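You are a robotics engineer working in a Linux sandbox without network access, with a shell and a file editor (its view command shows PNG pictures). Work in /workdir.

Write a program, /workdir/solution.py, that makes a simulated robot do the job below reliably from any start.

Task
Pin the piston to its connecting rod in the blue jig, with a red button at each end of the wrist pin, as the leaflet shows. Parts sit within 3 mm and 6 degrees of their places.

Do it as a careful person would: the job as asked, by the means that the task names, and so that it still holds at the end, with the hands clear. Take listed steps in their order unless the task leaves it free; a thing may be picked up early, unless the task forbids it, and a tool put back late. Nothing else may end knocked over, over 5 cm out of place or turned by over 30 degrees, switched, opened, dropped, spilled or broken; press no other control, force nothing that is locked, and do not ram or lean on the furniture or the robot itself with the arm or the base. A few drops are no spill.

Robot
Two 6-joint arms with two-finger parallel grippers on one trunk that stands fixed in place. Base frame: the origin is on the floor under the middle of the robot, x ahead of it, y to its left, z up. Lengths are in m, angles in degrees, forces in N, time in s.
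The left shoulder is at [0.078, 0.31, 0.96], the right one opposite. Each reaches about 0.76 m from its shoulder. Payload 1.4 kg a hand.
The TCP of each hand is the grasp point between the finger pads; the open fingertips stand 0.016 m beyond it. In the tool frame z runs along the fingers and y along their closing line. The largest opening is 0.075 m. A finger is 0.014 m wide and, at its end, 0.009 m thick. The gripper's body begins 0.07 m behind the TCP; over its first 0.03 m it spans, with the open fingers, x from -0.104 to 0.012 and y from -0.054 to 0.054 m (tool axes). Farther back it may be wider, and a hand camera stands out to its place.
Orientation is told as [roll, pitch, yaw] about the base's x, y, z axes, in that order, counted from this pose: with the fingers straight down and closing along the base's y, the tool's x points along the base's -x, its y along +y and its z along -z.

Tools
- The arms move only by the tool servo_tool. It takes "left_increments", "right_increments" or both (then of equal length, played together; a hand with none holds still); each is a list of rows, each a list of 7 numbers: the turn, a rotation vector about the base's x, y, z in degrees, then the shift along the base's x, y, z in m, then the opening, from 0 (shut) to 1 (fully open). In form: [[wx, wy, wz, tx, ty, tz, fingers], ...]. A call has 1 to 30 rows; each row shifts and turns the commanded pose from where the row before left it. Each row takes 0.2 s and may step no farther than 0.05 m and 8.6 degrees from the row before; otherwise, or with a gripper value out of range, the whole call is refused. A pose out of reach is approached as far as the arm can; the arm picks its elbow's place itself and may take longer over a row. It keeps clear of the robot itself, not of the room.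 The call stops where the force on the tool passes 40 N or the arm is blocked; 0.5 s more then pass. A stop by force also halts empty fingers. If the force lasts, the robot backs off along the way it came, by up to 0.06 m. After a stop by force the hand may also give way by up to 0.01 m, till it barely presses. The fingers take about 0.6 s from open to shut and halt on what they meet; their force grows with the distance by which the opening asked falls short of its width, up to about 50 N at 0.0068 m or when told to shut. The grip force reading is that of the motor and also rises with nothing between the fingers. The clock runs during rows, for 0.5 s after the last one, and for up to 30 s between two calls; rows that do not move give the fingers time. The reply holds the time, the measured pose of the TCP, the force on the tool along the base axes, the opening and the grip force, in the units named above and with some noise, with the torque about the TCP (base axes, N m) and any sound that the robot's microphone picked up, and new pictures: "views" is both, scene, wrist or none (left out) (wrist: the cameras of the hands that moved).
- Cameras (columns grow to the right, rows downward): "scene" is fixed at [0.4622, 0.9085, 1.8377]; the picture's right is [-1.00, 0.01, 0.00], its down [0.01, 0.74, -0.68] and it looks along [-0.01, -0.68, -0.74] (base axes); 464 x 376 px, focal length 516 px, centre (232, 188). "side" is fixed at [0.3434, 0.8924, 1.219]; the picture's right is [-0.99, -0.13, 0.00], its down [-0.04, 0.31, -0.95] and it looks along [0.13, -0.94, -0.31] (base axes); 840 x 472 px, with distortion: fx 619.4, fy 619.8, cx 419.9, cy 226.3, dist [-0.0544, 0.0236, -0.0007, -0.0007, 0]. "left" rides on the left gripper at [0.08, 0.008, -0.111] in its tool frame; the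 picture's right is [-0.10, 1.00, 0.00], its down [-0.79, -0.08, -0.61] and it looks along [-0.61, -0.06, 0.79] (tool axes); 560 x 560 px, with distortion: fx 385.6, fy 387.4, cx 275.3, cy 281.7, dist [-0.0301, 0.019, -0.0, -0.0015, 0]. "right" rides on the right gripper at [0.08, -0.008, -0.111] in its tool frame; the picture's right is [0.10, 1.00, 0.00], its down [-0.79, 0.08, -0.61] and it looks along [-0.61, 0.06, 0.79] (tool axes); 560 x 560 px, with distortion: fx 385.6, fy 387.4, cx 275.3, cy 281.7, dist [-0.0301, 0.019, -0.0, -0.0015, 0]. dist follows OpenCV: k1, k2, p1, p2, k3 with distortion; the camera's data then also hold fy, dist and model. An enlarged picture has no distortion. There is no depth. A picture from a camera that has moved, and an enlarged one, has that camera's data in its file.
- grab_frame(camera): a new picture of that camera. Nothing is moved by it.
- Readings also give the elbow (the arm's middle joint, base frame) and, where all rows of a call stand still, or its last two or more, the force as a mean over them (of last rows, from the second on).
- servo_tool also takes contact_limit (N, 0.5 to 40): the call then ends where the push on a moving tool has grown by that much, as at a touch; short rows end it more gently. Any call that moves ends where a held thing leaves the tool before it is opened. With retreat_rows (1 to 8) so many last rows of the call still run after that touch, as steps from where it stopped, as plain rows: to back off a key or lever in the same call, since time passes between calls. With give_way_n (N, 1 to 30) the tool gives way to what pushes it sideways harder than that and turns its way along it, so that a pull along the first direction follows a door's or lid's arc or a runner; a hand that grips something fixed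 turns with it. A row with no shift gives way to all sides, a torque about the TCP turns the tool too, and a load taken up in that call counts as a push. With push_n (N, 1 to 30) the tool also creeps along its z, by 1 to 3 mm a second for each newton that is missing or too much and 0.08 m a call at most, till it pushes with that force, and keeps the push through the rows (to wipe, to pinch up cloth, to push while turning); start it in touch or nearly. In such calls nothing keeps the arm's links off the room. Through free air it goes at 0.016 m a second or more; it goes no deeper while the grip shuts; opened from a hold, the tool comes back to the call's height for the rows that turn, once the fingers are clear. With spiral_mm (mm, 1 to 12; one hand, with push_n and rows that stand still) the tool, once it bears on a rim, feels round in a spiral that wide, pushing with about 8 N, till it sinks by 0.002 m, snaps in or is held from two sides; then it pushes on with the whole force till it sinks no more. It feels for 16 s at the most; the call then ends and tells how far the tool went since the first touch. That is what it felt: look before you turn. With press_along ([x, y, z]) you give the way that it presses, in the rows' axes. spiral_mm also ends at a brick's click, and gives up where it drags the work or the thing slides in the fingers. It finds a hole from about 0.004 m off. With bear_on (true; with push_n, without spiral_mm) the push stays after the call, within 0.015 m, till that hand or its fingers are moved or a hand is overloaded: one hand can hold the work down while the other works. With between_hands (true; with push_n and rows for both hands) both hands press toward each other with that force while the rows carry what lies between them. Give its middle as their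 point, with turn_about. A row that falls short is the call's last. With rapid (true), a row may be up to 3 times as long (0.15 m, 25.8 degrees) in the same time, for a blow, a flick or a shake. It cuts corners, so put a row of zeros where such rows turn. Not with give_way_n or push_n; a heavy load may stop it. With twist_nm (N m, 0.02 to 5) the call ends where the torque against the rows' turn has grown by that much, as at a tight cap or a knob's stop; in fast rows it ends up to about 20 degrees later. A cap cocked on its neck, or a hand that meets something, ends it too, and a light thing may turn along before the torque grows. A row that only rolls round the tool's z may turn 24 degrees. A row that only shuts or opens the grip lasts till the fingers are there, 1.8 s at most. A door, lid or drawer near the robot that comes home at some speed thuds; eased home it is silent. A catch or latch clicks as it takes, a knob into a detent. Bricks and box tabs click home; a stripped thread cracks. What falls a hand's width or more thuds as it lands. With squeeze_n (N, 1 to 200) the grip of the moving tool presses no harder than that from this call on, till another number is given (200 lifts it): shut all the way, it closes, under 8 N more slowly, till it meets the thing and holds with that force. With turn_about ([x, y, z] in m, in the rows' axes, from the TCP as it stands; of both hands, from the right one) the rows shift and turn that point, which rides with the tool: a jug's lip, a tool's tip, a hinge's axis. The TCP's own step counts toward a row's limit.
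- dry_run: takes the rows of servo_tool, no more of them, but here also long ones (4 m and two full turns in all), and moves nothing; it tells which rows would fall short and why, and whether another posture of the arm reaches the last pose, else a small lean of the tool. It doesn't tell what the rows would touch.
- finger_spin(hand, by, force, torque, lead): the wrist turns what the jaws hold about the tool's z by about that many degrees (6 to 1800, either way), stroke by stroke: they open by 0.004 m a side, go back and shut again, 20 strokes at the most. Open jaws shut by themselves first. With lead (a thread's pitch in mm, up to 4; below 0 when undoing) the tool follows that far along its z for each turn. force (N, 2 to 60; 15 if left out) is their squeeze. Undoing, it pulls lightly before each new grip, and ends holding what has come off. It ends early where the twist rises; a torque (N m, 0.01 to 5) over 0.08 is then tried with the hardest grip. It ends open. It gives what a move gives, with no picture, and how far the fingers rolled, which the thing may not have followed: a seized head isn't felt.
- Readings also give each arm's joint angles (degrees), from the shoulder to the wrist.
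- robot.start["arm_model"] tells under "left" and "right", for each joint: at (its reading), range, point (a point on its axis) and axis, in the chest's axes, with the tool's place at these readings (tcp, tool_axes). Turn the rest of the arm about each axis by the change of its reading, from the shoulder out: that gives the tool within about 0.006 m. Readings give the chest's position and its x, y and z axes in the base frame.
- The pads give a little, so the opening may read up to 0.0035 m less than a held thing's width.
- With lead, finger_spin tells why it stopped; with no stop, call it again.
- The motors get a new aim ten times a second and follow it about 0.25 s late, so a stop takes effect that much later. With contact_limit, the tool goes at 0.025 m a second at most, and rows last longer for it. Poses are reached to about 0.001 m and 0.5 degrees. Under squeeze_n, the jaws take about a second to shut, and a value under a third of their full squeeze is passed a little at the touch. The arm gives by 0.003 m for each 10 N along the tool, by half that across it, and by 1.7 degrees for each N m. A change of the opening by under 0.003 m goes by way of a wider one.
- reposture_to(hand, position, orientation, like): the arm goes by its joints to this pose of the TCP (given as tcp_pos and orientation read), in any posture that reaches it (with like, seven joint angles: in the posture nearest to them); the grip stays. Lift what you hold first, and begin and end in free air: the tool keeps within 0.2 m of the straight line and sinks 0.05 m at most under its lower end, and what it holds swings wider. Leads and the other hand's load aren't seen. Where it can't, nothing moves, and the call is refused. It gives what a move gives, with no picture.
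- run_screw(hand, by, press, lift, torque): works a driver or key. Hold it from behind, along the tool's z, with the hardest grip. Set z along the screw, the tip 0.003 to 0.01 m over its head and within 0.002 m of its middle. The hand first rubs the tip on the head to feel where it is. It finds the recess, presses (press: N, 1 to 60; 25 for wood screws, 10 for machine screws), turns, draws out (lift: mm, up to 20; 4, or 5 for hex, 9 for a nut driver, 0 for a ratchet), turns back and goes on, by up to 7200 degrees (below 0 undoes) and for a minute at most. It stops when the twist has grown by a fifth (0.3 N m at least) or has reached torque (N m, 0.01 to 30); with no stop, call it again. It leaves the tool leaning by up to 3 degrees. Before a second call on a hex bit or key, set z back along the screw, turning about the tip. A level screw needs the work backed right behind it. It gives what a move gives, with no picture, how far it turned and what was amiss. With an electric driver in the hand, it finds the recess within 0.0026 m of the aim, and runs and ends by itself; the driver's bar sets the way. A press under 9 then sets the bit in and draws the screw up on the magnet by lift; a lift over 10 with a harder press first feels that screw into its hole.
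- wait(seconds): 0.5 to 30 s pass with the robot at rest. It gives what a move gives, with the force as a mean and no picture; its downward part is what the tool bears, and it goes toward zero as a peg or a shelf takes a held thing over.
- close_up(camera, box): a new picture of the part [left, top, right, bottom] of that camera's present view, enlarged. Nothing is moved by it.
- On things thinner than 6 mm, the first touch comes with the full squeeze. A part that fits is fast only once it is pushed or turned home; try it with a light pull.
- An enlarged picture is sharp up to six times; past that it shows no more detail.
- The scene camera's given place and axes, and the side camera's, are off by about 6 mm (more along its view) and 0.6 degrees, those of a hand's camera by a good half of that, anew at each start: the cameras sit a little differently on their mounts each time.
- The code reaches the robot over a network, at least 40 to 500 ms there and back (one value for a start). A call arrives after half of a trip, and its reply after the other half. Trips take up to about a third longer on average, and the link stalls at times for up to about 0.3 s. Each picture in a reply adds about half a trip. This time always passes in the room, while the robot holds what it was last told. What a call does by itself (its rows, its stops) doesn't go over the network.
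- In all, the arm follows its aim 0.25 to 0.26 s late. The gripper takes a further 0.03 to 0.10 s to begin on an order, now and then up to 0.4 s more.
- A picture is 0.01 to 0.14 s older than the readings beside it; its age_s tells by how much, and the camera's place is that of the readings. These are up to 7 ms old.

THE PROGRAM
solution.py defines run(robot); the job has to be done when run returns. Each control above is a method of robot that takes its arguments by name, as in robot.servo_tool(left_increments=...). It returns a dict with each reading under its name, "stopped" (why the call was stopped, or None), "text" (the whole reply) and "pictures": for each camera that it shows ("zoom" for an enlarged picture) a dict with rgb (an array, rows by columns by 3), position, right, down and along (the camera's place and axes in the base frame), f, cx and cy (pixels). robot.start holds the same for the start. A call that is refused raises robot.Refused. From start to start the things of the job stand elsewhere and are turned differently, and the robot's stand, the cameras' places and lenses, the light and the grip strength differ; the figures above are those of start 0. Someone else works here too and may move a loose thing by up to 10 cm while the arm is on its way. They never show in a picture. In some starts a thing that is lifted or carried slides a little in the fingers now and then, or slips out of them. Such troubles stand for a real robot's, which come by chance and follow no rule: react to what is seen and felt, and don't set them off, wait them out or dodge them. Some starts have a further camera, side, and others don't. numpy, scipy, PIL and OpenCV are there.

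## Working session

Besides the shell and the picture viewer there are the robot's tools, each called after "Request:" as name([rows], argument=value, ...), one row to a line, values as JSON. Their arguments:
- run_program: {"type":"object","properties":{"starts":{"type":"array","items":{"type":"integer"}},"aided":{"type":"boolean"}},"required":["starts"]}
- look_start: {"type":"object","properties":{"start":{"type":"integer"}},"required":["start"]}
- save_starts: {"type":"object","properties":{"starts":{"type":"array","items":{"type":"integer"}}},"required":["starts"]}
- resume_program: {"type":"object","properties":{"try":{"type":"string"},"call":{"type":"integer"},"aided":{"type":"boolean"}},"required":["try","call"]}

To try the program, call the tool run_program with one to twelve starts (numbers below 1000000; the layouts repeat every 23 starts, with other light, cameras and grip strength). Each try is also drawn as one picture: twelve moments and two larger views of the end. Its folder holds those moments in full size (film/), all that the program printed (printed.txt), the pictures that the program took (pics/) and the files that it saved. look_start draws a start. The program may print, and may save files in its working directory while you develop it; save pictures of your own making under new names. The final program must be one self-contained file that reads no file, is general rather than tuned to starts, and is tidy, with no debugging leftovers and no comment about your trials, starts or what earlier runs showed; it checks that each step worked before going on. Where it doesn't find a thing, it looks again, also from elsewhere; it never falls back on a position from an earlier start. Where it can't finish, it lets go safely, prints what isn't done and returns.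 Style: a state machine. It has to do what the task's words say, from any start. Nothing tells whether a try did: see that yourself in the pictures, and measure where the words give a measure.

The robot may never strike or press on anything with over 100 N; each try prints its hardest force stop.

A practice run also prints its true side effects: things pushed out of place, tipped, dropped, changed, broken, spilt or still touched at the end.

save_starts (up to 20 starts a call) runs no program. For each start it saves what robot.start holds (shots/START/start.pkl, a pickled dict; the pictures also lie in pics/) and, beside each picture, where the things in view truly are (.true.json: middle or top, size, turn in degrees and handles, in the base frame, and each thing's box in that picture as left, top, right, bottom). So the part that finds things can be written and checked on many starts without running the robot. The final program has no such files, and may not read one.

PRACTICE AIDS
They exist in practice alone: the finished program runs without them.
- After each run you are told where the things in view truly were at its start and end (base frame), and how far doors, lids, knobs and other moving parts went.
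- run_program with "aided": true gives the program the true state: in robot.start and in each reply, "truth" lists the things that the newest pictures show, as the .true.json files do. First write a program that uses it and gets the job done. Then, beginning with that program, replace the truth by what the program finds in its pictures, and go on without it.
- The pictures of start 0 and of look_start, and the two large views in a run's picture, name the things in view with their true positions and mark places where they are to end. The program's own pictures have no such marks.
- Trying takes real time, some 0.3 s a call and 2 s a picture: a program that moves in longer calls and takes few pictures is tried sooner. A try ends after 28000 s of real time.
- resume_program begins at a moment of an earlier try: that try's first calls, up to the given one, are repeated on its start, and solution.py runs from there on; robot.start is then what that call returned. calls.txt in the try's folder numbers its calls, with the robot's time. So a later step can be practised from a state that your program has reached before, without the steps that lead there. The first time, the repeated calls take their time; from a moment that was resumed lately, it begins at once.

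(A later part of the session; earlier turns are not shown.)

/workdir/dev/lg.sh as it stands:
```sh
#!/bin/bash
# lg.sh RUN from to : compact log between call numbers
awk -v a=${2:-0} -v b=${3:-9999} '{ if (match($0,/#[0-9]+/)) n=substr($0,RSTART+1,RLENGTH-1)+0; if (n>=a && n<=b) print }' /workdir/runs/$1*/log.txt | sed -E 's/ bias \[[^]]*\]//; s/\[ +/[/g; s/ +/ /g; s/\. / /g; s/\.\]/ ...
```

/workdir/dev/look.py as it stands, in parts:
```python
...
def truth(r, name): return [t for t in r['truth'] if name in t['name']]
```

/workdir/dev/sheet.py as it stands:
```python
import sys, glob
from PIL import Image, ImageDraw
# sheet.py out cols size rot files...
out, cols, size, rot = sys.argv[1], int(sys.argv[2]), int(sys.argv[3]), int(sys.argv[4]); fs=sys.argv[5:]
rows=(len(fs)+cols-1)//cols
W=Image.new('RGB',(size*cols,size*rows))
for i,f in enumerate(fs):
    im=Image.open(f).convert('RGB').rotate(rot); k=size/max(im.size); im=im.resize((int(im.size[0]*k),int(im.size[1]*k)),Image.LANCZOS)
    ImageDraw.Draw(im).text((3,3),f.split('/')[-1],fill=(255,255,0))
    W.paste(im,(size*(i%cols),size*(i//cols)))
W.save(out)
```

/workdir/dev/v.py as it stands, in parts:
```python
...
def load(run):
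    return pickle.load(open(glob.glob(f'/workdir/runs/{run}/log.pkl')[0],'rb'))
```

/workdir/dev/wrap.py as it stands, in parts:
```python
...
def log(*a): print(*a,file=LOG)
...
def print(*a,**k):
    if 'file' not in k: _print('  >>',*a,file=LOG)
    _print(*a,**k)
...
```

View /workdir/pics/a.png

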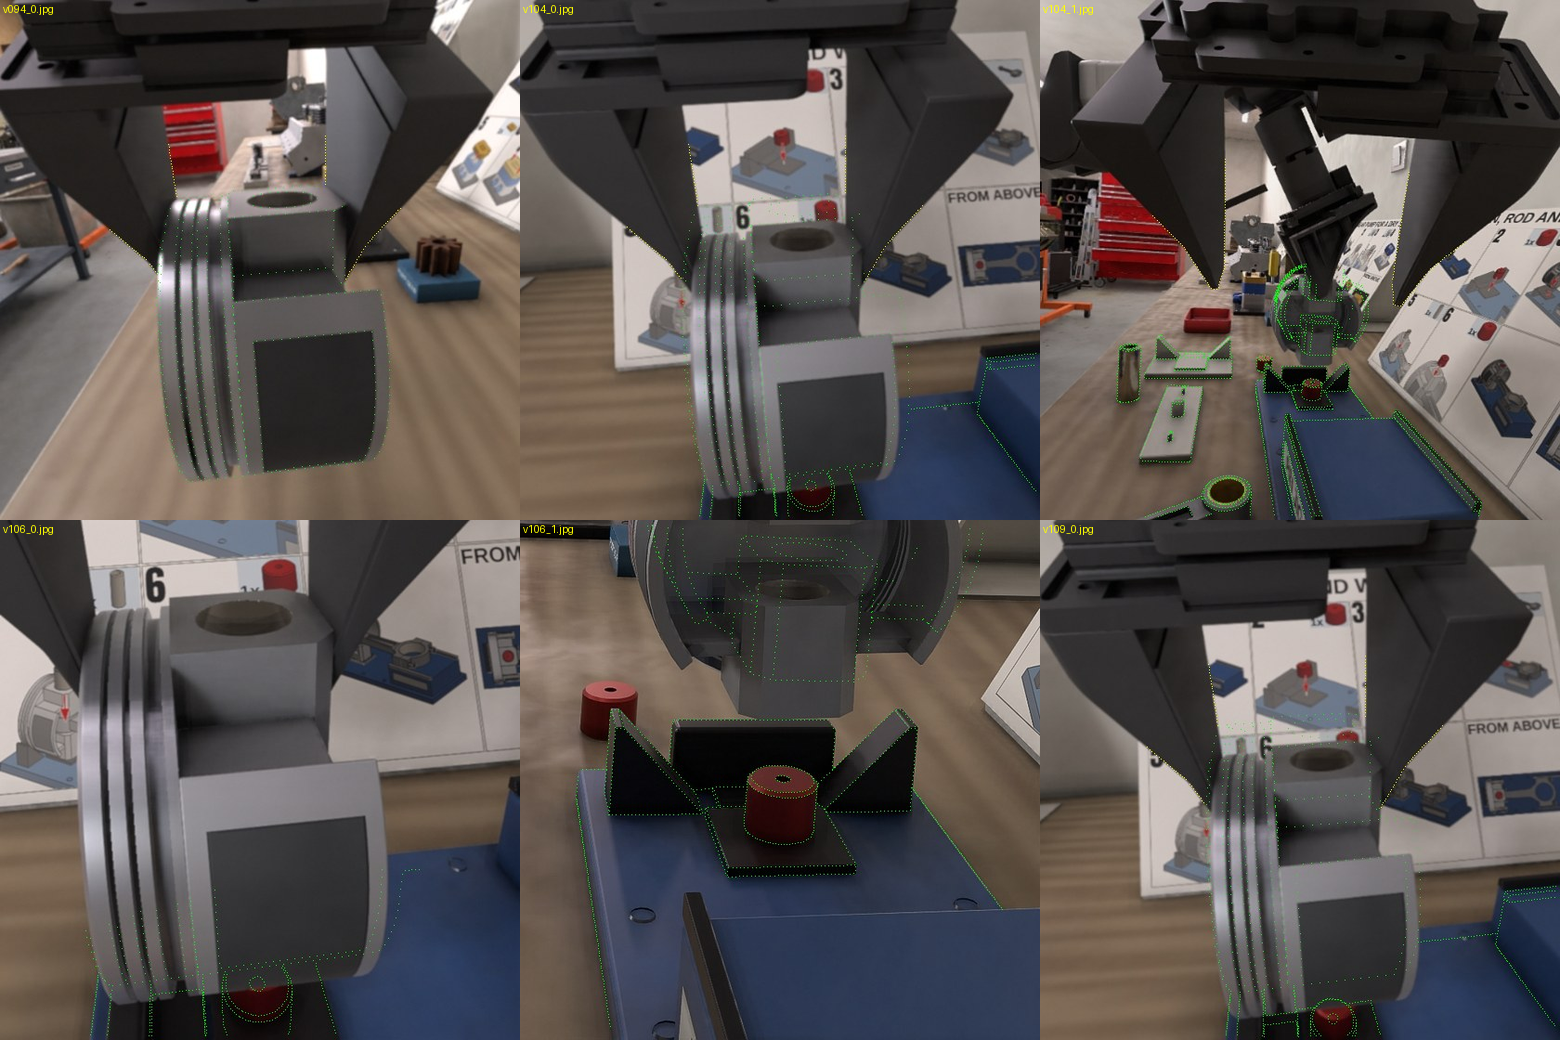

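```bash
cd /workdir && cat > dev/q1.py <<'E'
import sys,re,glob,collections,numpy as np
S=collections.defaultdict(list); tm=collections.defaultdict(float)
for f in sum((glob.glob(f'/workdir/runs/{a}*/log.txt') for a in sys.argv[1:]),[]):
    last=None
    for l in open(f):
        m=re.match(r'== (\w+) #(\d+) t=(\d+) cpu=(\d+) step (\d)',l)
        if m:
            st,step=m[1],int(m[5])
            if last: tm[last[0]]+=int(m[3])-last[1]
            last=(st,int(m[3]))
        elif l.startswith('  look') and step<5:
            k=['but','pis','rod','pin','but'][step]; r=re.findall(k+r'(\d\.\d+)/(\d\.\d)',l)
            if r and (k!='but' or step==4 and len(r)==1): S[k,st].append(float(r[-1][0]))
for k in sorted(S): print(k,len(S[k]),np.percentile(S[k],[0,10,50]).round(2))
print(dict(tm))
E
python3 dev/q1.py 034_start124 034_start13; grep -E "^==|>>|!!|TEXT|LOST" runs/034_start124/log.txt runs/034_start137/log.txt runs/034_start132/log.txt -h | grep -v "^==" | cut -c1-170; dev/lg.sh 034_start124 255 300 | sed -E 's/ err \[.*//'
```

```text
('but', 'carry') 3 [0.8  0.8  0.82]
('but', 'check') 1 [0.86 0.86 0.86]
('but', 'enter') 7 [0.73 0.78 0.83]
('but', 'fetch') 11 [0.75 0.76 0.79]
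('but', 'present') 11 [0.79 0.8  0.83]
('pin', 'carry') 3 [0.76 0.77 0.8 ]
('pin', 'check') 1 [0.76 0.76 0.76]
('pin', 'enter') 11 [0.75 0.76 0.78]
('pin', 'fetch') 9 [0.66 0.68 0.74]
('pin', 'lower') 7 [0.74 0.76 0.78]
('pin', 'present') 10 [0.67 0.67 0.76]
('pis', 'carry') 3 [0.75 0.75 0.76]
('pis', 'check') 3 [0.78 0.78 0.8 ]
('pis', 'enter') 7 [0.77 0.78 0.8 ]
('pis', 'fetch') 9 [0.74 0.74 0.77]
('pis', 'lower') 3 [0.78 0.78 0.8 ]
('pis', 'present') 11 [0.72 0.73 0.8 ]
('rod', 'carry') 3 [0.62 0.65 0.79]
('rod', 'centre') 6 [0.76 0.76 0.77]
('rod', 'check') 3 [0.7  0.72 0.78]
('rod', 'fetch') 9 [0.63 0.66 0.73]
('rod', 'present') 9 [0.68 0.7  0.72]
('rod', 'slide') 13 [0.75 0.75 0.77]
{'survey': 445.0, 'choose': 0.0, 'fetch': 839.0, 'carry': 0.0, 'present': 902.0, 'enter': 220.0, 'lower': 258.0, 'check': 0.0, 'slide': 96.0, 'centre': 84.0, 'push': 173.0, 'finish': 89.0}
  >> The piston is pinned to its rod, with a button at each end.
  >> The piston is pinned to its rod, with a button at each end.
  >> The piston is pinned to its rod, with a button at each end.
 move #256 l want [105.2 111.2 103.8] left [2.2 1.5 0.5] 0.4d F [-2.8 0.4 -0.4] w21.7
 way r 0.1s to (0.47 -0.11 lean 48 to 45) n1 lack 0
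 move #258 r want [231.3 223.1 -35.3] left [1.7 -0.9 0.6] 0.3d F [1.7 -0.4 0.5] w74.4
 look #260 1.6s jig0.72/0.2 rod0.76/1.0 pis0.74/1.3 cra0.72/0.8 but0.81/1.3
 look #262 1.3s rod0.83/0.4 pis0.82/1.2 but0.79/1.2
 offset depth 59.8 (mouth 19) aside [1.4 0.7 0 ] tilt 1.8
 move #264 l want [-1.4 1.7 -29.3] left [0.1 -1.4 1.8] 0.3d F [-4.7 2.4 -0.8] w21.7
 look #266 1.4s rod0.82/0.3 pis0.83/1.4 but0.83/1.2
 offset depth 28.5 (mouth 19) aside [-1.4 -1.2 0 ] tilt 0.3
 move #267 l want [1.2 -1.3 2.1] left [-0.3 2.2 -1.6] 0.4d F [-5.6 1.7 -0.7] w21.7
 look #269 1.4s rod0.81/0.3 pis0.83/1.4 but0.82/1.2
 offset depth 31.7 (mouth 19) aside [0.8 0.8 0 ] tilt 0.3
== enter #269 t=1006 cpu=228 step 4
 move #270 l want [-0.7 0.8 -8.1] left [-0.9 -0.8 -0.5] 0.2d F [3.2 -1.7 -0.9] w21.7
 look #272 1.4s rod0.82/0.3 pis0.82/1.4 but0.82/1.2
 offset depth 23.9 (mouth 19) aside [0 0.5 0 ] tilt 0.2
 move #273 l want [-0.4 0 -6.2] left [0.5 -1 4.9] 0.3d F [-1.8 0.3 -0.9] push [0 0 -1.5] w21.7
 look #275 2.1s rod0.82/0.3 pis0.82/1.4 but0.73/0.4
 offset depth 13.2 (mouth 19) aside [-0.7 -0.8 0 ] tilt 4.5
== lower #275 t=1020 cpu=231 step 4
 offset depth 13.2 (mouth 19) aside [-0.7 -0.8 0 ] tilt 4.5
 move #278 l want [-16.7 9.6 46.1] left [-0.6 -0.4 -1.3] 0.2d F [-1.5 1.3 -0.7] w33.6
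== check #278 t=1034 cpu=231 step 4
 look #280 0.9s rod0.83/0.4 pis0.82/1.3
 offset depth 0.1 (mouth 19) aside [0 -0.1 0 ] tilt 0.0
== push #280 t=1034 cpu=233 step 4
 offset depth 0.1 (mouth 19) aside [0 -0.1 0 ] tilt 0.0
 move #282 l want [16.7 -8.4 -36.1] left [0.3 -0.2 -0.8] 0.2d F [-0.3 0.7 -0.6] w0.0
 offset depth 0.1 (mouth 19) aside [0 -0.1 0 ] tilt 0.0
 move #285 l want [0.6 -0.2 -10.8] left [-1.1 -0.3 0 ] 0.2d F [0.7 -0.5 -0.3] w0.0
 offset depth 0.2 (mouth 19) aside [-0.1 -0.1 0 ] tilt 0.0
 move #288 l want [-1.2 -0.7 -4.1] left [0.1 1 -0.1] 0.1d F [1.8 -0.2 4.2] push [0 0 -3] w0.0
 move #289 l want [0 0 0] left [0.1 -0.8 0.9] 0.3d F [0.5 -0.9 5.6] push [0 0 -6] w0.0
 move #290 l want [0 0 0] left [-1.8 0.9 -2.7] 0.6d F [-4.2 2.5 0.9] push [0 0 0] w0.0
 move #291 l want [-16.9 9.6 46.1] left [0.1 0.6 1.1] 0.1d F [-1.9 1.3 -0.7] w0.0
== check #292 t=1077 cpu=235 step 4
 look #294 1.1s rod0.82/0.4 pis0.82/1.4
 offset depth 0.2 (mouth 19) aside [-0.1 -0.3 0 ] tilt 0.1
== choose #294 t=1077 cpu=238 step 5
== finish #294 t=1077 cpu=238 step 5
 way l 0.1s to (0.24 0.33 lean 12 to -0) n1 lack 0
 move #296 l want [-355.6 293.3 104 ] left [0 0.3 -1.2] 0.8d F [0 0 0.1] w74.9
 way r 0.1s to (0.24 -0.33 lean 12 to -0) n1 lack 0
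 move #298 r want [-230.6 -220.2 35.1] left [-1.5 -0.2 2.4] 0.3d F [-0.2 0.1 -0.5] w74.4
== report #298 t=1106 cpu=238 step 5
 >> The piston is pinned to its rod, with a button at each end.
end 298 1106.2 238.36634458
```

```bash
cd /workdir && dev/lg.sh 034_start119 330 362 | sed -E 's/ err \[.*//' | grep -v "^ way"; echo ...; dev/lg.sh 034_start119 425 490 | grep -v "^ way"
```

```text
 look #331 1.4s jig0.62/0.9 str0.62/0.1 rod0.72/1.2 pis0.74/1.0
 offset depth 26.3 (mouth 36) aside [0 0.4 0.6] tilt 0.2
 move #332 r want [-0.3 14.2 -0.8] left [-0.9 -0.3 -2.1] 0.4d F [-1.1 -0.9 -6.7] w51.5
 look #334 1.6s jig0.64/0.9 str0.54/0.1 rod0.74/1.0 pis0.74/1.1
 offset depth 11.8 (mouth 36) aside [0 0.1 0.6] tilt 0.3
== centre #334 t=1127 cpu=252 step 2
 move #335 r want [0.4 11.6 -0.8] left [-0.5 0.2 -1 ] 0.2d F [-2 -0.5 -6.1] w51.5
 look #337 1.6s jig0.64/0.9 str0.44/0.1 rod0.74/1.0 pis0.72/1.1
 offset depth 0.5 (mouth 36) aside [0 0.5 0.7] tilt 0.1
 move #338 r want [-0.3 0.4 -1 ] left [-0.2 -0.8 -1.2] 0.2d F [0.5 -0.6 -5.6] w51.5
 look #340 1.5s jig0.63/0.9 str0.32/0.1 rod0.73/1.0 pis0.72/1.1
 offset depth -0.1 (mouth 36) aside [0 0.5 0.8] tilt 0.1
 look #343 1.5s jig0.61/0.9 str0.35/0.1 rod0.74/1.0 pis0.73/1.1
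 offset depth -0.0 (mouth 36) aside [0 0.7 0.5] tilt 0.3
 move #346 r want [-13.7 -0.2 48.1] left [0.3 -0.3 1.4] 0.0d F [-0.5 0.5 -0.2] w62.3
== check #346 t=1157 cpu=257 step 2
 look #348 1.2s jig0.59/0.9 str0.20/0.1 rod0.69/1.3 pis0.71/1.2
 offset depth -1.1 (mouth 36) aside [0 0.3 1.4] tilt 0.9
== choose #348 t=1157 cpu=259 step 3
== fetch #348 t=1157 cpu=259 step 3
 route 0.9s l w23 (0.38 0.11 lean 35 to -101)->(0.59 0.08 lean 36 to -28)
 move #350 l want [-101.5 -24 -158.5] left [2.2 0.8 0.7] 0.7d F [-1.3 0.1 -0.5] w38.7
 look #351 0.5s jig0.74/0.1 str0.58/0.9 pin0.67/1.0
 move #352 l want [-0.2 -7.4 -29.7] left [0.8 -0.8 -0.5] 0.3d F [0.2 -0.1 -0.2] w38.7
 look #353 0.5s jig0.76/0.1 str0.55/1.0 pin0.68/1.0
 move #354 l want [-1.3 -5.3 -18.3] left [1.2 -0.2 -0.5] 0.1d F [-1.7 1 0 ] w38.7
 look #355 0.5s str0.52/1.0 pin0.68/1.0
 move #356 l want [-0.5 -2.9 -1.6] left [0.3 -0.3 0.3] 0.2d F [-1.3 -0.2 -0.6] w38.7
 look #357 0.6s str0.52/1.0 pin0.70/1.0
 !! 359 stopped in row 16 (left hand): the held thing left the tool; the commanded pose is now the measured one None
 TEXT 359 stopped in row 16 (left hand): the held thing left the tool; the commanded pose is now the measured one
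 move #359 l want [0 0 50] left [-1.4 1.5 -1.8] 0.8d F [1 0.3 -0.4] w0.0
 >> Setback: the left arm was stopped: stopped in row 16 (left hand): the held thing left the tool; the commanded pose is now the measured one.
== recover #359 t=1195 cpu=262 step 3
== survey #360 t=1197 cpu=262 step 3
 move #362 l want [-146.9 223.1 171.4] left [-1 -0.7 0.2] 0.4d F [-1.8 0.2 -1.1] w74.8
...
 look #425 1.1s rod0.82/0.2 pis0.79/1.2 pin0.81/1.4 err [-17.6 -0.8 -2.1]
 offset depth 90.6 (mouth 82) aside [-0.7 -1 0 ] tilt 1.0
 move #427 l want [1.6 -1.5 3.1] left [-1.4 0.2 -2.5] 0.3d F [1.8 -0.4 -1.1] w22.2
 look #429 1.2s rod0.81/0.2 pis0.79/1.2 pin0.81/1.4 err [-18.3 -0.2 -2.8]
 offset depth 95.1 (mouth 82) aside [-2 -0.9 0 ] tilt 0.5
== enter #429 t=1474 cpu=307 step 3
 move #430 l want [1.1 -2.5 -8.5] left [-0.7 0.1 -1.3] 0.4d F [2.8 -0.3 -1.2] w22.2
 look #432 1.2s rod0.82/0.2 pis0.80/1.2 pin0.81/1.4 err [-18 -0.4 -2.8]
 offset depth 87.3 (mouth 82) aside [-0.5 0.3 0 ] tilt 0.5
 move #433 l want [0 -0.2 -6.7] left [0.5 0.4 5.6] 0.6d F [2.1 -1 -1.3] push [0 0 -1.5] w22.2
 look #435 0.9s rod0.82/0.2 pis0.80/1.3 pin0.78/1.0 err [-17.5 -0.7 -2.3]
 offset depth 75.0 (mouth 82) aside [0 -0.5 0 ] tilt 0.5
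== lower #435 t=1486 cpu=309 step 3
 offset depth 75.0 (mouth 82) aside [0 -0.5 0 ] tilt 0.5
 move #437 l want [0 0.3 -16 ] left [-0.6 1.6 -2.3] 0.1d F [-2.3 1.1 -2.6] push [0 0 -0] w22.2
 look #439 1.4s rod0.82/0.2 pis0.80/1.4 pin0.78/0.8 err [-17.6 -1.4 -2.8]
 offset depth 60.7 (mouth 82) aside [0.2 0.7 0 ] tilt 0.4
 move #440 l want [-0.5 0.5 -16 ] left [-0.6 1.2 -0.6] 0.2d F [1.5 -0.3 -1.3] push [0 0 -0] w22.2
 look #442 1.4s rod0.83/0.2 pis0.80/1.5 pin0.79/0.6 err [-17.9 -0.4 -3.3]
 offset depth 44.3 (mouth 82) aside [-0.1 0.1 0 ] tilt 0.6
 move #445 l want [-8.2 14.1 47.2] left [0.5 2.6 -0.6] 0.4d F [-0.6 0.2 0.4] w34.3
== check #445 t=1515 cpu=312 step 3
 look #447 1.1s rod0.83/0.2 pis0.81/1.3 pin0.78/1.2 err [-18 -0.7 -2.8]
 offset depth 43.0 (mouth 82) aside [0.5 -0.6 0 ] tilt 1.1
== push #447 t=1515 cpu=315 step 3
 offset depth 43.0 (mouth 82) aside [0.5 -0.6 0 ] tilt 1.1
 move #449 l want [5.2 -8.6 -12.4] left [0.1 -0.6 0 ] 0.1d F [-0.7 0 -1.1] w0.0
 offset depth 43.0 (mouth 82) aside [0.5 -0.7 0 ] tilt 1.2
 move #452 l want [1 -0.8 -10.2] left [-0.9 0.5 0.2] 0.2d F [6.1 -1.5 0.6] w0.0
 offset depth 43.0 (mouth 82) aside [0.5 -0.7 0 ] tilt 1.2
 move #455 l want [-0.3 1 -3.5] left [-0.7 -0.4 0 ] 0.2d F [-1 -1 2.1] push [0 0 -3] w0.0
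 move #456 l want [0 0 0] left [0.9 -0.9 1.9] 0.3d F [-6.9 1.7 3.6] push [0 0 -6] w0.0
 move #457 l want [0 0 0] left [-1 0.9 -2.9] 0.5d F [5.3 -1.5 2.5] push [0 0 0] w0.0
 move #458 l want [-8.3 14.2 47.2] left [-1.1 1.6 -3.1] 0.5d F [-4 1 -0.7] w0.0
== check #459 t=1554 cpu=318 step 3
 look #461 0.8s rod0.81/0.3 pis0.81/1.2 pin0.79/1.2 err [-17.6 -0.5 -3 ]
 offset depth 42.9 (mouth 82) aside [-0.1 -0.4 0 ] tilt 1.7
== push #461 t=1554 cpu=321 step 3
 offset depth 42.9 (mouth 82) aside [-0.1 -0.4 0 ] tilt 1.7
 move #463 l want [8.8 -13.3 -28 ] left [0.2 -0.8 2.3] 0.1d F [-6.2 3 -2.1] w0.0
 offset depth 42.9 (mouth 82) aside [-0.2 -0.6 0 ] tilt 1.8
 move #466 l want [0.5 -2.2 -8.2] left [-1.2 0.4 -4.8] 0.7d F [0.3 0.1 -0.1] w0.0
 offset depth 42.9 (mouth 82) aside [-0.2 -0.6 0 ] tilt 1.8
 move #469 l want [-0.8 0.7 -8.4] left [-0.1 0.8 0.1] 0.1d F [-3.7 1.7 1.5] push [0 0 -3] w0.0
 move #470 l want [0 0 0] left [-0.2 -1.1 2.1] 0.4d F [-1.5 0.5 7.7] push [0 0 -9] w0.0
 move #471 l want [0 0 0] left [0.7 0.8 -2.9] 0.3d F [0 0.6 1.6] push [0 0 0] w0.0
 move #472 l want [-8 14.1 47.3] left [-1 1.6 0.7] 0.1d F [1.8 -0.4 0.8] w0.0
== check #473 t=1593 cpu=323 step 3
 look #475 1.1s rod0.82/0.3 pis0.81/1.2 pin0.78/1.2 err [-17.5 -0.4 -3 ]
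 offset depth 42.9 (mouth 82) aside [-0.1 -0.4 0 ] tilt 1.6
== push #475 t=1593 cpu=326 step 3
 offset depth 42.9 (mouth 82) aside [-0.1 -0.4 0 ] tilt 1.6
 move #477 l want [8.8 -11.8 -30.2] left [0 -0.5 0.6] 0.2d F [-1 1.3 -0.7] w0.2
 offset depth 42.9 (mouth 82) aside [-0.2 -0.5 0 ] tilt 1.8
 move #480 l want [0.6 -0.6 -9.7] left [0.7 0.8 1.1] 0.1d F [1.2 0.5 -0.7] w0.2
 offset depth 42.9 (mouth 82) aside [-0.2 -0.6 0 ] tilt 1.8
 move #483 l want [0.7 0.2 -2.5] left [-0.3 -0.6 -0.4] 0.2d F [2.6 -1.9 2.9] push [0 0 -3] w0.2
 move #484 l want [0 0 0] left [1.7 -1.1 4.5] 0.7d F [-6.2 1.6 7.3] push [0 0 -12] w0.2
 move #485 l want [0 0 0] left [-2.1 -0.4 -5.8] 0.7d F [6.1 -1.9 1.5] push [0 0 0] w0.2
 move #486 l want [-8 13.9 47.4] left [-0.6 0.2 -4.6] 0.5d F [-5.1 0.5 -3 ] w0.2
== check #487 t=1633 cpu=329 step 3
end 487 1632.7 328.790574287
```

```bash
cd /workdir && cat > dev/tr.py <<'E'
import json,sys,glob,numpy as np
T=json.load(open(glob.glob(f'/workdir/runs/{sys.argv[1]}*/truth.json')[0])); a,b=int(sys.argv[2]),int(sys.argv[3]); last={}
for n,ts in T:
    if a<=n<=b:
        for t in ts:
            if any(t['name'].endswith(k) for k in sys.argv[4:]):
                s=str((t['centre'],t.get('yaw_deg',t.get('turn')),t.get('tilt_deg',t.get('tilt'))))
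                if s not in last: print(n,t['name'].split()[-1],s); last[s]=1
E
python3 -c "
import json; print(json.load(open('runs/034_start119/truth.json'))[-1][1][0])"; python3 dev/tr.py 034_start119 328 490 rod piston; cd runs/034_start119; python3 ../../dev/sheet.py ../../pics/a.png 3 520 0 v343_0.jpg v343_1.jpg v348_0.jpg v348_1.jpg v461_0.jpg v461_1.jpg
```

```text
{'name': 'red pin button', 'centre': [0.571, 0.2, 0.739], 'size': [0.023, 0.023, 0.018], 'yaw': -100.0, 'tilt': 0, 'foot_top_z': [0.73, 0.748]}
328 piston ([0.614, 0.084, 0.795], None, 0)
328 rod ([0.614, -0.033, 0.794], None, 0)
330 rod ([0.615, -0.035, 0.794], None, 0)
333 rod ([0.615, -0.021, 0.794], None, 0)
336 rod ([0.616, -0.01, 0.794], None, 0)
339 rod ([0.617, -0.01, 0.794], None, 0)
438 piston ([0.614, 0.083, 0.795], None, 0)
```

View /workdir/pics/a.png

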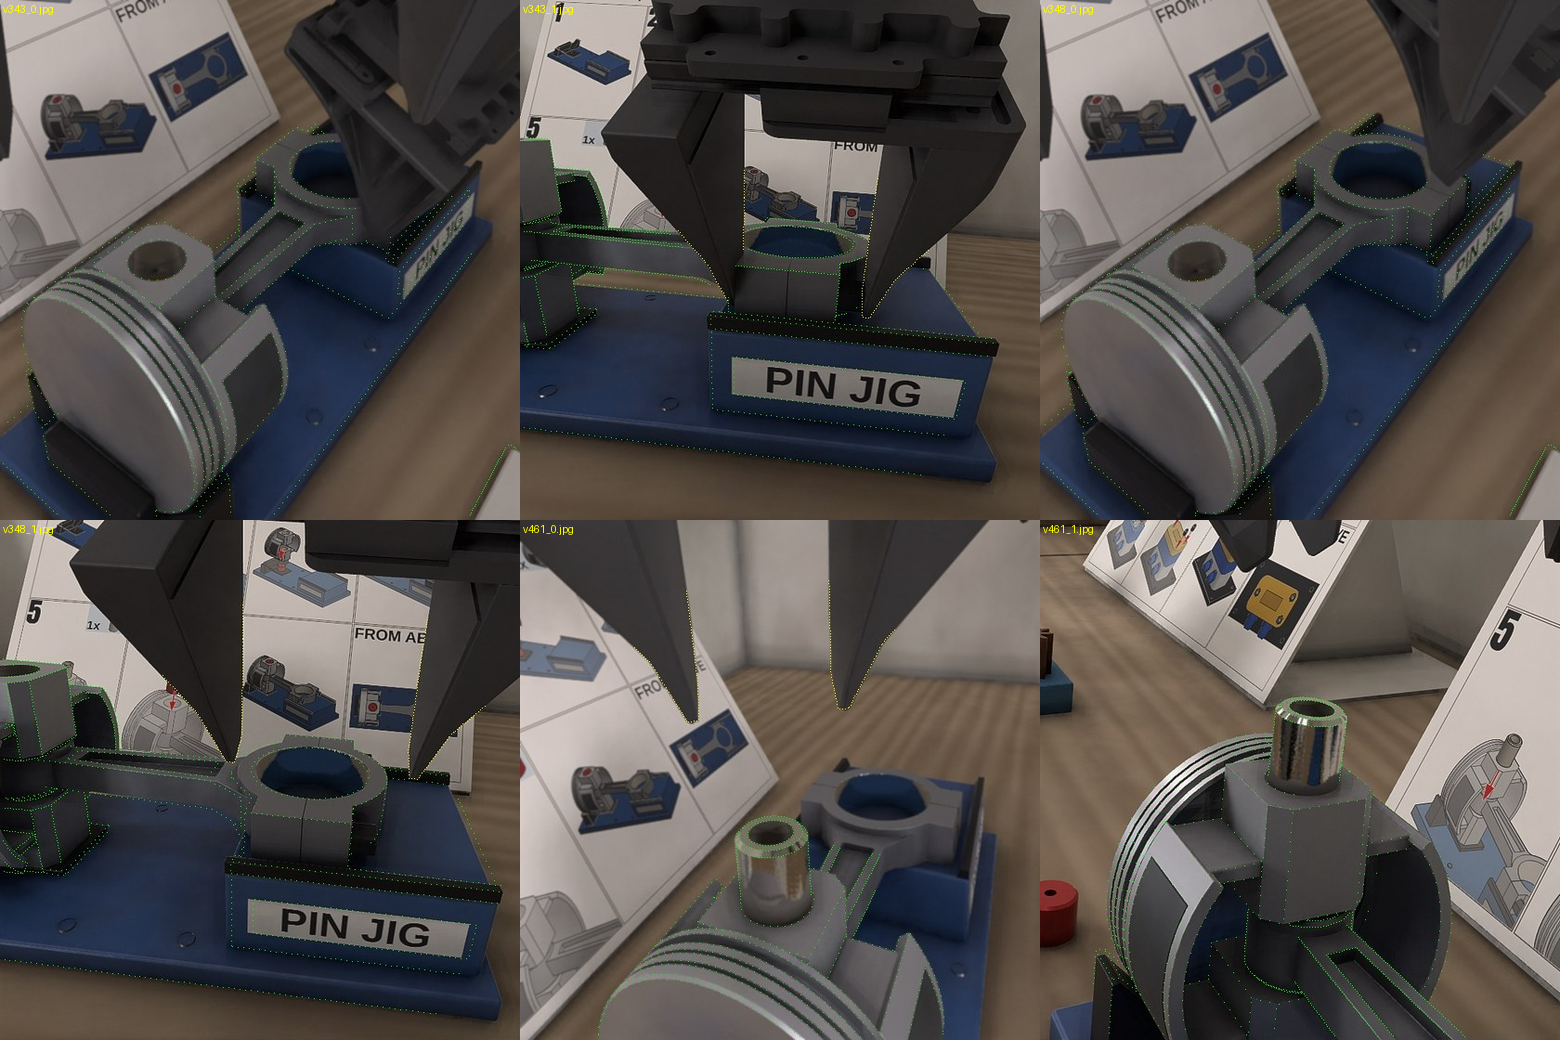

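```bash
cd /workdir && for s in 124 132 137; do a=$(grep "== centre" runs/034_start$s/log.txt | sed -E 's/.*#([0-9]+).*/\1/'); python3 dev/tr.py 034_start$s $a 400 rod piston | tr '\n' ' ' | sed 's/, None, 0//g'; echo; dev/lg.sh 034_start$s $a $((a+16)) | grep -E "offset|look" | sed -E 's/ err \[.*//' | head -8; done
```

```text
164 piston ([0.614, 0.033, 0.795]) 164 rod ([0.614, -0.071, 0.795]) 166 rod ([0.615, -0.06, 0.794]) 169 rod ([0.614, -0.06, 0.794]) 237 rod ([0.614, -0.059, 0.794]) 293 rod ([0.614, -0.058, 0.794]) 
 look #164 1.7s jig0.63/0.9 rod0.77/1.0 pis0.77/1.1 but0.49/1.1
 offset depth 11.5 (mouth 36) aside [0 -1.4 -0.1] tilt 0.3
 look #167 3.1s jig0.61/0.9 rod0.76/1.0 pis0.76/1.1 but0.41/1.1
 offset depth 0.4 (mouth 36) aside [0 -0.1 -0.3] tilt 0.2
 look #170 1.6s jig0.57/0.8 rod0.77/0.9 pis0.76/1.1 but0.76/1.1
 offset depth 1.0 (mouth 36) aside [0 0.1 -0.8] tilt 1.0
 look #175 1.6s jig0.52/0.9 rod0.70/1.3 pis0.75/1.2 but0.73/0.8
 offset depth 0.7 (mouth 36) aside [0 -1.4 0 ] tilt 0.6
152 piston ([0.564, 0.134, 0.795]) 152 rod ([0.563, 0.031, 0.794]) 154 rod ([0.564, 0.042, 0.794]) 209 piston ([0.564, 0.133, 0.795]) 
 look #152 1.7s jig0.74/0.9 str0.86/0.1 rod0.78/1.0 pis0.79/1.1 but0.75/1.3
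 offset depth 11.6 (mouth 36) aside [0 -0.7 -0.3] tilt 0.0
 look #155 1.5s jig0.74/0.9 str0.86/0.1 rod0.76/0.9 pis0.78/1.1 but0.73/1.6
 offset depth -0.0 (mouth 36) aside [0 0.3 -0.3] tilt 0.2
 look #158 1.6s jig0.73/0.9 str0.86/0.1 rod0.77/0.9 pis0.78/1.1 but0.73/1.6
 offset depth 0.0 (mouth 36) aside [0 0.4 -0.5] tilt 0.3
 look #163 1.6s jig0.73/0.9 str0.85/0.1 rod0.78/1.2 pis0.78/1.2 but0.74/1.4
 offset depth 0.0 (mouth 36) aside [0 0.4 -0.7] tilt 0.2
176 piston ([0.514, 0.183, 0.795]) 176 rod ([0.515, 0.08, 0.795]) 178 rod ([0.514, 0.092, 0.795]) 181 rod ([0.513, 0.093, 0.794]) 231 rod ([0.514, 0.093, 0.794]) 
 look #176 2.4s jig0.21/0.5 str0.30/0.1 rod0.77/0.7 pis0.77/0.7 but0.80/0.9 pin0.69/0.7
 offset depth 12.0 (mouth 36) aside [0 0.7 0.2] tilt 0.3
 look #179 2.6s jig0.24/0.5 str0.25/0.1 rod0.78/0.6 pis0.76/0.7 but0.78/0.9 pin0.64/0.7
 offset depth 0.3 (mouth 36) aside [0 0.3 -0.1] tilt 0.3
 look #182 2.9s jig0.28/0.5 str0.30/0.1 rod0.78/0.6 pis0.73/0.8 but0.76/0.9 pin0.57/0.7
 offset depth -0.9 (mouth 36) aside [0 -0.8 -1.4] tilt 0.4
 look #187 1.3s jig0.41/0.6 str0.33/0.1 rod0.79/1.0 pis0.77/0.9 but0.69/1.1 pin0.62/1.7
 offset depth -0.6 (mouth 36) aside [0 -1.4 -1.2] tilt 0.1
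```

```bash
cd /workdir && dev/lg.sh 034_start137 100 190 | grep -E "^==|look|offset" | sed -E 's/ err \[.*//' | cut -c1-120 | grep -v offset; cd runs/034_start137; python3 ../../dev/sheet.py ../../pics/a.png 2 700 0 v176_0.jpg v176_1.jpg
```

```text
 look #106 1.7s jig0.81/0.7 str0.68/1.3 pis0.72/1.7 cra0.69/1.6 but0.74/2.0 but0.79/0.9 pin0.77/0.6
 look #108 1.7s jig0.83/0.3 pis0.80/0.8 but0.82/0.6 but0.84/0.9
 look #111 1.4s jig0.82/0.3 pis0.80/1.3 but0.83/0.5 but0.82/0.8
 look #114 1.3s jig0.81/0.3 pis0.80/1.3 but0.82/0.4 but0.83/0.9
== enter #114 t=461 cpu=139 step 1
 look #117 1.4s jig0.79/0.3 pis0.79/1.4 but0.82/0.4 but0.81/0.6
 look #120 0.8s jig0.77/0.2 pis0.80/1.5 but0.80/0.4 but0.75/0.2
== lower #120 t=476 cpu=141 step 1
 look #123 1.5s jig0.72/0.2 pis0.80/1.5 but0.78/0.4
== check #127 t=500 cpu=143 step 1
 look #129 1.1s jig0.69/0.2 pis0.80/1.8 but0.71/0.4
== choose #129 t=500 cpu=144 step 2
== fetch #129 t=500 cpu=144 step 2
 look #138 0.6s rod0.71/0.6
 look #140 0.5s rod0.67/0.5
 look #142 0.5s rod0.63/0.5
== carry #144 t=580 cpu=150 step 2
 look #145 0.5s rod0.62/0.5
== present #145 t=580 cpu=151 step 2
 look #155 1.6s jig0.77/0.7 str0.69/1.0 rod0.70/1.4 pis0.71/0.9 cra0.73/1.0 but0.79/0.9 pin0.76/0.7
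 look #157 1.4s jig0.81/0.6 str0.64/0.1 rod0.68/1.1 pis0.78/0.9 but0.82/0.9 pin0.78/0.7
 look #161 1.2s jig0.75/0.5 str0.53/0.1 rod0.70/1.1 pis0.78/0.8 but0.73/0.9 pin0.65/0.7
== slide #161 t=654 cpu=160 step 2
 look #164 1.3s jig0.63/0.5 str0.43/0.1 rod0.75/0.8 pis0.78/0.7 but0.57/0.9 pin0.52/0.7
 look #167 2.7s jig0.47/0.5 str0.22/0.1 rod0.75/0.8 pis0.78/0.7 but0.43/0.9 pin0.41/0.7
 look #170 3.4s jig0.28/0.5 str0.17/0.1 rod0.75/0.8 pis0.78/0.7 but0.35/0.9 pin0.79/0.7
 look #173 1.3s jig0.19/0.5 str0.23/0.1 rod0.77/0.7 pis0.78/0.7 but0.82/0.9 pin0.73/0.7
 look #176 2.4s jig0.21/0.5 str0.30/0.1 rod0.77/0.7 pis0.77/0.7 but0.80/0.9 pin0.69/0.7
== centre #176 t=696 cpu=172 step 2
 look #179 2.6s jig0.24/0.5 str0.25/0.1 rod0.78/0.6 pis0.76/0.7 but0.78/0.9 pin0.64/0.7
 look #182 2.9s jig0.28/0.5 str0.30/0.1 rod0.78/0.6 pis0.73/0.8 but0.76/0.9 pin0.57/0.7
== check #185 t=727 cpu=178 step 2
 look #187 1.3s jig0.41/0.6 str0.33/0.1 rod0.79/1.0 pis0.77/0.9 but0.69/1.1 pin0.62/1.7
== choose #187 t=727 cpu=180 step 3
== fetch #187 t=727 cpu=180 step 3
```

View /workdir/pics/a.png

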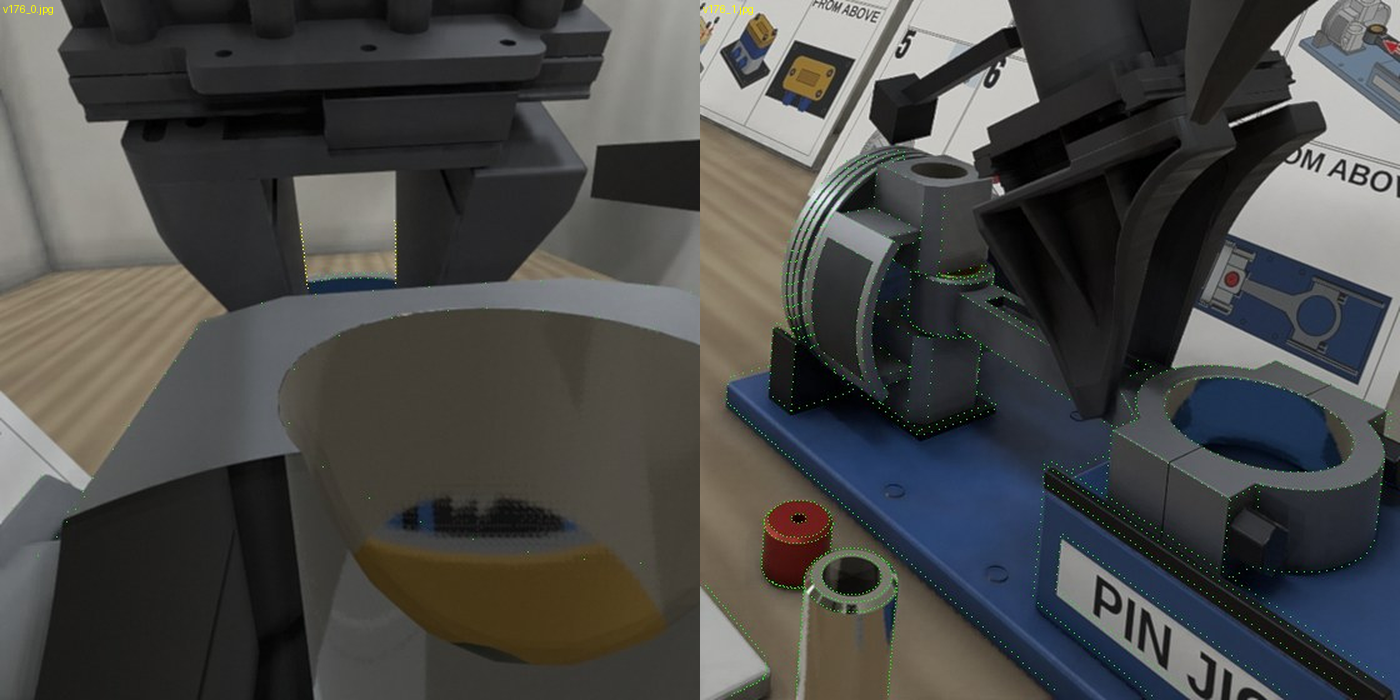

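```bash
cd /workdir/runs/034_start137 && ls pics | sed -n '100,112p' | tr '\n' ' '; sed -n '155,170p' calls.txt | cut -c1-150; python3 - <<'E'
import json,glob,numpy as np
for f in sorted(glob.glob('pics/*.json'))[40:80]:
    d=json.load(open(f)); print(f[5:],np.round(d['position'],4),np.round(d['along'],3),d.get('f'))
E
```

```text
146_zoom.png 148_zoom.json 148_zoom.png 149_zoom.json 149_zoom.png 151_zoom.json 151_zoom.png 152_zoom.json 152_zoom.png 155_zoom.json 155_zoom.png 156_zoom.json 156_zoom.png 155 641.0 s grab_frame
156 643.5 s close_up
157 644.2 s close_up
158 647.2 s servo_tool
159 654.2 s servo_tool
160 654.7 s close_up
161 655.5 s close_up
162 661.7 s servo_tool
163 662.2 s close_up
164 663.0 s close_up
165 668.6 s servo_tool
166 669.1 s close_up
167 669.9 s close_up
168 677.1 s servo_tool
169 677.7 s close_up
170 678.4 s close_up
118_left.json [0.4137 0.5015 0.9153] [-0.058 -0.78  -0.624] 385.6
121_left.json [0.4134 0.5017 0.9669] [-0.054 -0.78  -0.624] 385.6
136_left.json [0.5146 0.0951 1.0181] [ 0.002  0.6   -0.8  ] 385.6
137_right.json [0.2211 0.0247 0.9075] [ 0.855  0.518 -0.007] 385.6
138_zoom.json [0.5146 0.0952 1.0182] [ 0.002  0.6   -0.8  ] 802.6
139_zoom.json [0.2211 0.0247 0.9075] [ 0.855  0.518 -0.007] 1115.0
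142_zoom.json [0.5155 0.0834 0.9797] [ 0.003  0.668 -0.744] 704.3
143_zoom.json [0.2212 0.0247 0.9076] [ 0.855  0.518 -0.006] 1115.0
145_zoom.json [0.5151 0.0844 0.9813] [ 0.013  0.667 -0.745] 716.1
146_zoom.json [0.2212 0.0248 0.9077] [ 0.855  0.518 -0.006] 1115.0
148_zoom.json [0.5131 0.0832 0.9745] [ 0.011  0.671 -0.741] 695.1
149_zoom.json [0.2212 0.0248 0.9077] [ 0.855  0.518 -0.006] 1115.0
151_zoom.json [0.5145 0.0832 0.9643] [ 0.008  0.671 -0.742] 666.8
152_zoom.json [0.2212 0.0248 0.9078] [ 0.855  0.518 -0.006] 1115.0
155_zoom.json [0.5134 0.0829 0.9495] [ 0.014  0.67  -0.742] 637.0
156_zoom.json [0.2212 0.0249 0.9079] [ 0.855  0.518 -0.006] 1115.0
161_zoom.json [0.5149 0.0828 0.9979] [ 0.012  0.67  -0.743] 756.7
162_zoom.json [0.2212 0.0249 0.908 ] [ 0.855  0.518 -0.006] 1115.0
173_left.json [0.3618 0.0203 0.8535] [ 0.187 -0.885 -0.426] 385.6
175_left.json [0.3629 0.0085 0.824 ] [ 0.198 -0.887 -0.417] 385.6
177_left.json [0.3639 0.0033 0.8052] [ 0.197 -0.888 -0.416] 385.6
181_left.json [0.3645 0.0045 0.8542] [ 0.192 -0.886 -0.421] 385.6
192_left.json [0.5292 0.1658 0.8849] [-0.091 -0.919 -0.383] 385.6
193_right.json [ 0.2161 -0.133   0.9739] [ 0.691  0.722 -0.01 ] 385.6
194_zoom.json [0.5293 0.1657 0.885 ] [-0.091 -0.919 -0.383] 381.3
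195_zoom.json [ 0.2162 -0.1329  0.974 ] [ 0.691  0.722 -0.01 ] 848.1
198_zoom.json [0.5299 0.1693 0.8543] [-0.075 -0.929 -0.362] 381.3
199_zoom.json [ 0.2163 -0.1328  0.9742] [ 0.691  0.722 -0.009] 851.5
201_zoom.json [0.5298 0.1777 0.8519] [-0.084 -0.93  -0.358] 381.3
202_zoom.json [ 0.2164 -0.131   0.9727] [ 0.691  0.722 -0.007] 850.7
204_zoom.json [0.5295 0.1779 0.8529] [-0.084 -0.93  -0.357] 381.3
205_zoom.json [ 0.2165 -0.1309  0.9728] [ 0.691  0.722 -0.006] 848.1
208_zoom.json [0.5295 0.1763 0.8517] [-0.084 -0.93  -0.357] 381.3
209_zoom.json [ 0.2166 -0.1308  0.973 ] [ 0.691  0.722 -0.006] 848.1
211_zoom.json [0.5282 0.1917 0.8522] [-0.078 -0.932 -0.353] 381.3
212_zoom.json [ 0.2166 -0.1307  0.9731] [ 0.691  0.722 -0.006] 848.1
214_zoom.json [0.5293 0.2056 0.8526] [-0.08  -0.932 -0.353] 381.3
215_zoom.json [ 0.2166 -0.1307  0.9732] [ 0.691  0.723 -0.005] 847.0
217_zoom.json [0.5274 0.2182 0.8536] [-0.075 -0.932 -0.354] 381.3
218_zoom.json [ 0.2162 -0.1317  0.9739] [ 0.691  0.723 -0.008] 844.9
```

```bash
cd /workdir && cat > dev/jump.py <<'E'
import json,glob,sys,numpy as np
for d in sum((glob.glob(f'/workdir/runs/{a}*') for a in sys.argv[1:]),[]):
    fs=sorted(glob.glob(d+'/pics/*_zoom.json')); P={int(f.split('/')[-1][:3]):np.array(json.load(open(f))['position']) for f in fs}; ks=sorted(P); out=[]
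    pairs=[(k,P[k],P[k+1]) for k in ks[::2] if k+1 in P]
    for (k,a,b),(k2,a2,b2) in zip(pairs,pairs[1:]):
        m=min(np.linalg.norm(a-a2),np.linalg.norm(b-b2))*1e3
        if 0.35<m<15: out.append(f'{k2}:{m:.1f}')
    print(d[-12:],len(pairs),*out)
E
python3 dev/jump.py 034; python3 - <<'E'
import pickle
s=pickle.load(open('/workdir/runs/034_start137/start.pkl','rb')); print([k for k in s])
E
```

```text
034_start137 45 201:2.3 217:1.3 262:1.6 324:0.9
034_start119 68 84:0.4 91:1.1 148:7.4 159:5.8 338:0.9 368:0.4 371:2.3 383:0.9 483:0.8
034_start132 40 97:1.4 126:10.6 237:0.7 289:0.4 301:1.6
034_start124 43 105:0.6 194:1.0 212:2.4 265:2.1 341:1.0
['stopped', 'text', 't', 'left_tcp_pos', 'left_orientation', 'left_contact_force', 'left_torque', 'left_width', 'left_grasp_force', 'left_joint angles', 'left_elbow', 'right_tcp_pos', 'right_orientation', 'right_contact_force', 'right_torque', 'right_width', 'right_grasp_force', 'right_joint angles', 'right_elbow', 'chest position', 'chest axes', 'truth', 'pictures', 'arm_model']
```

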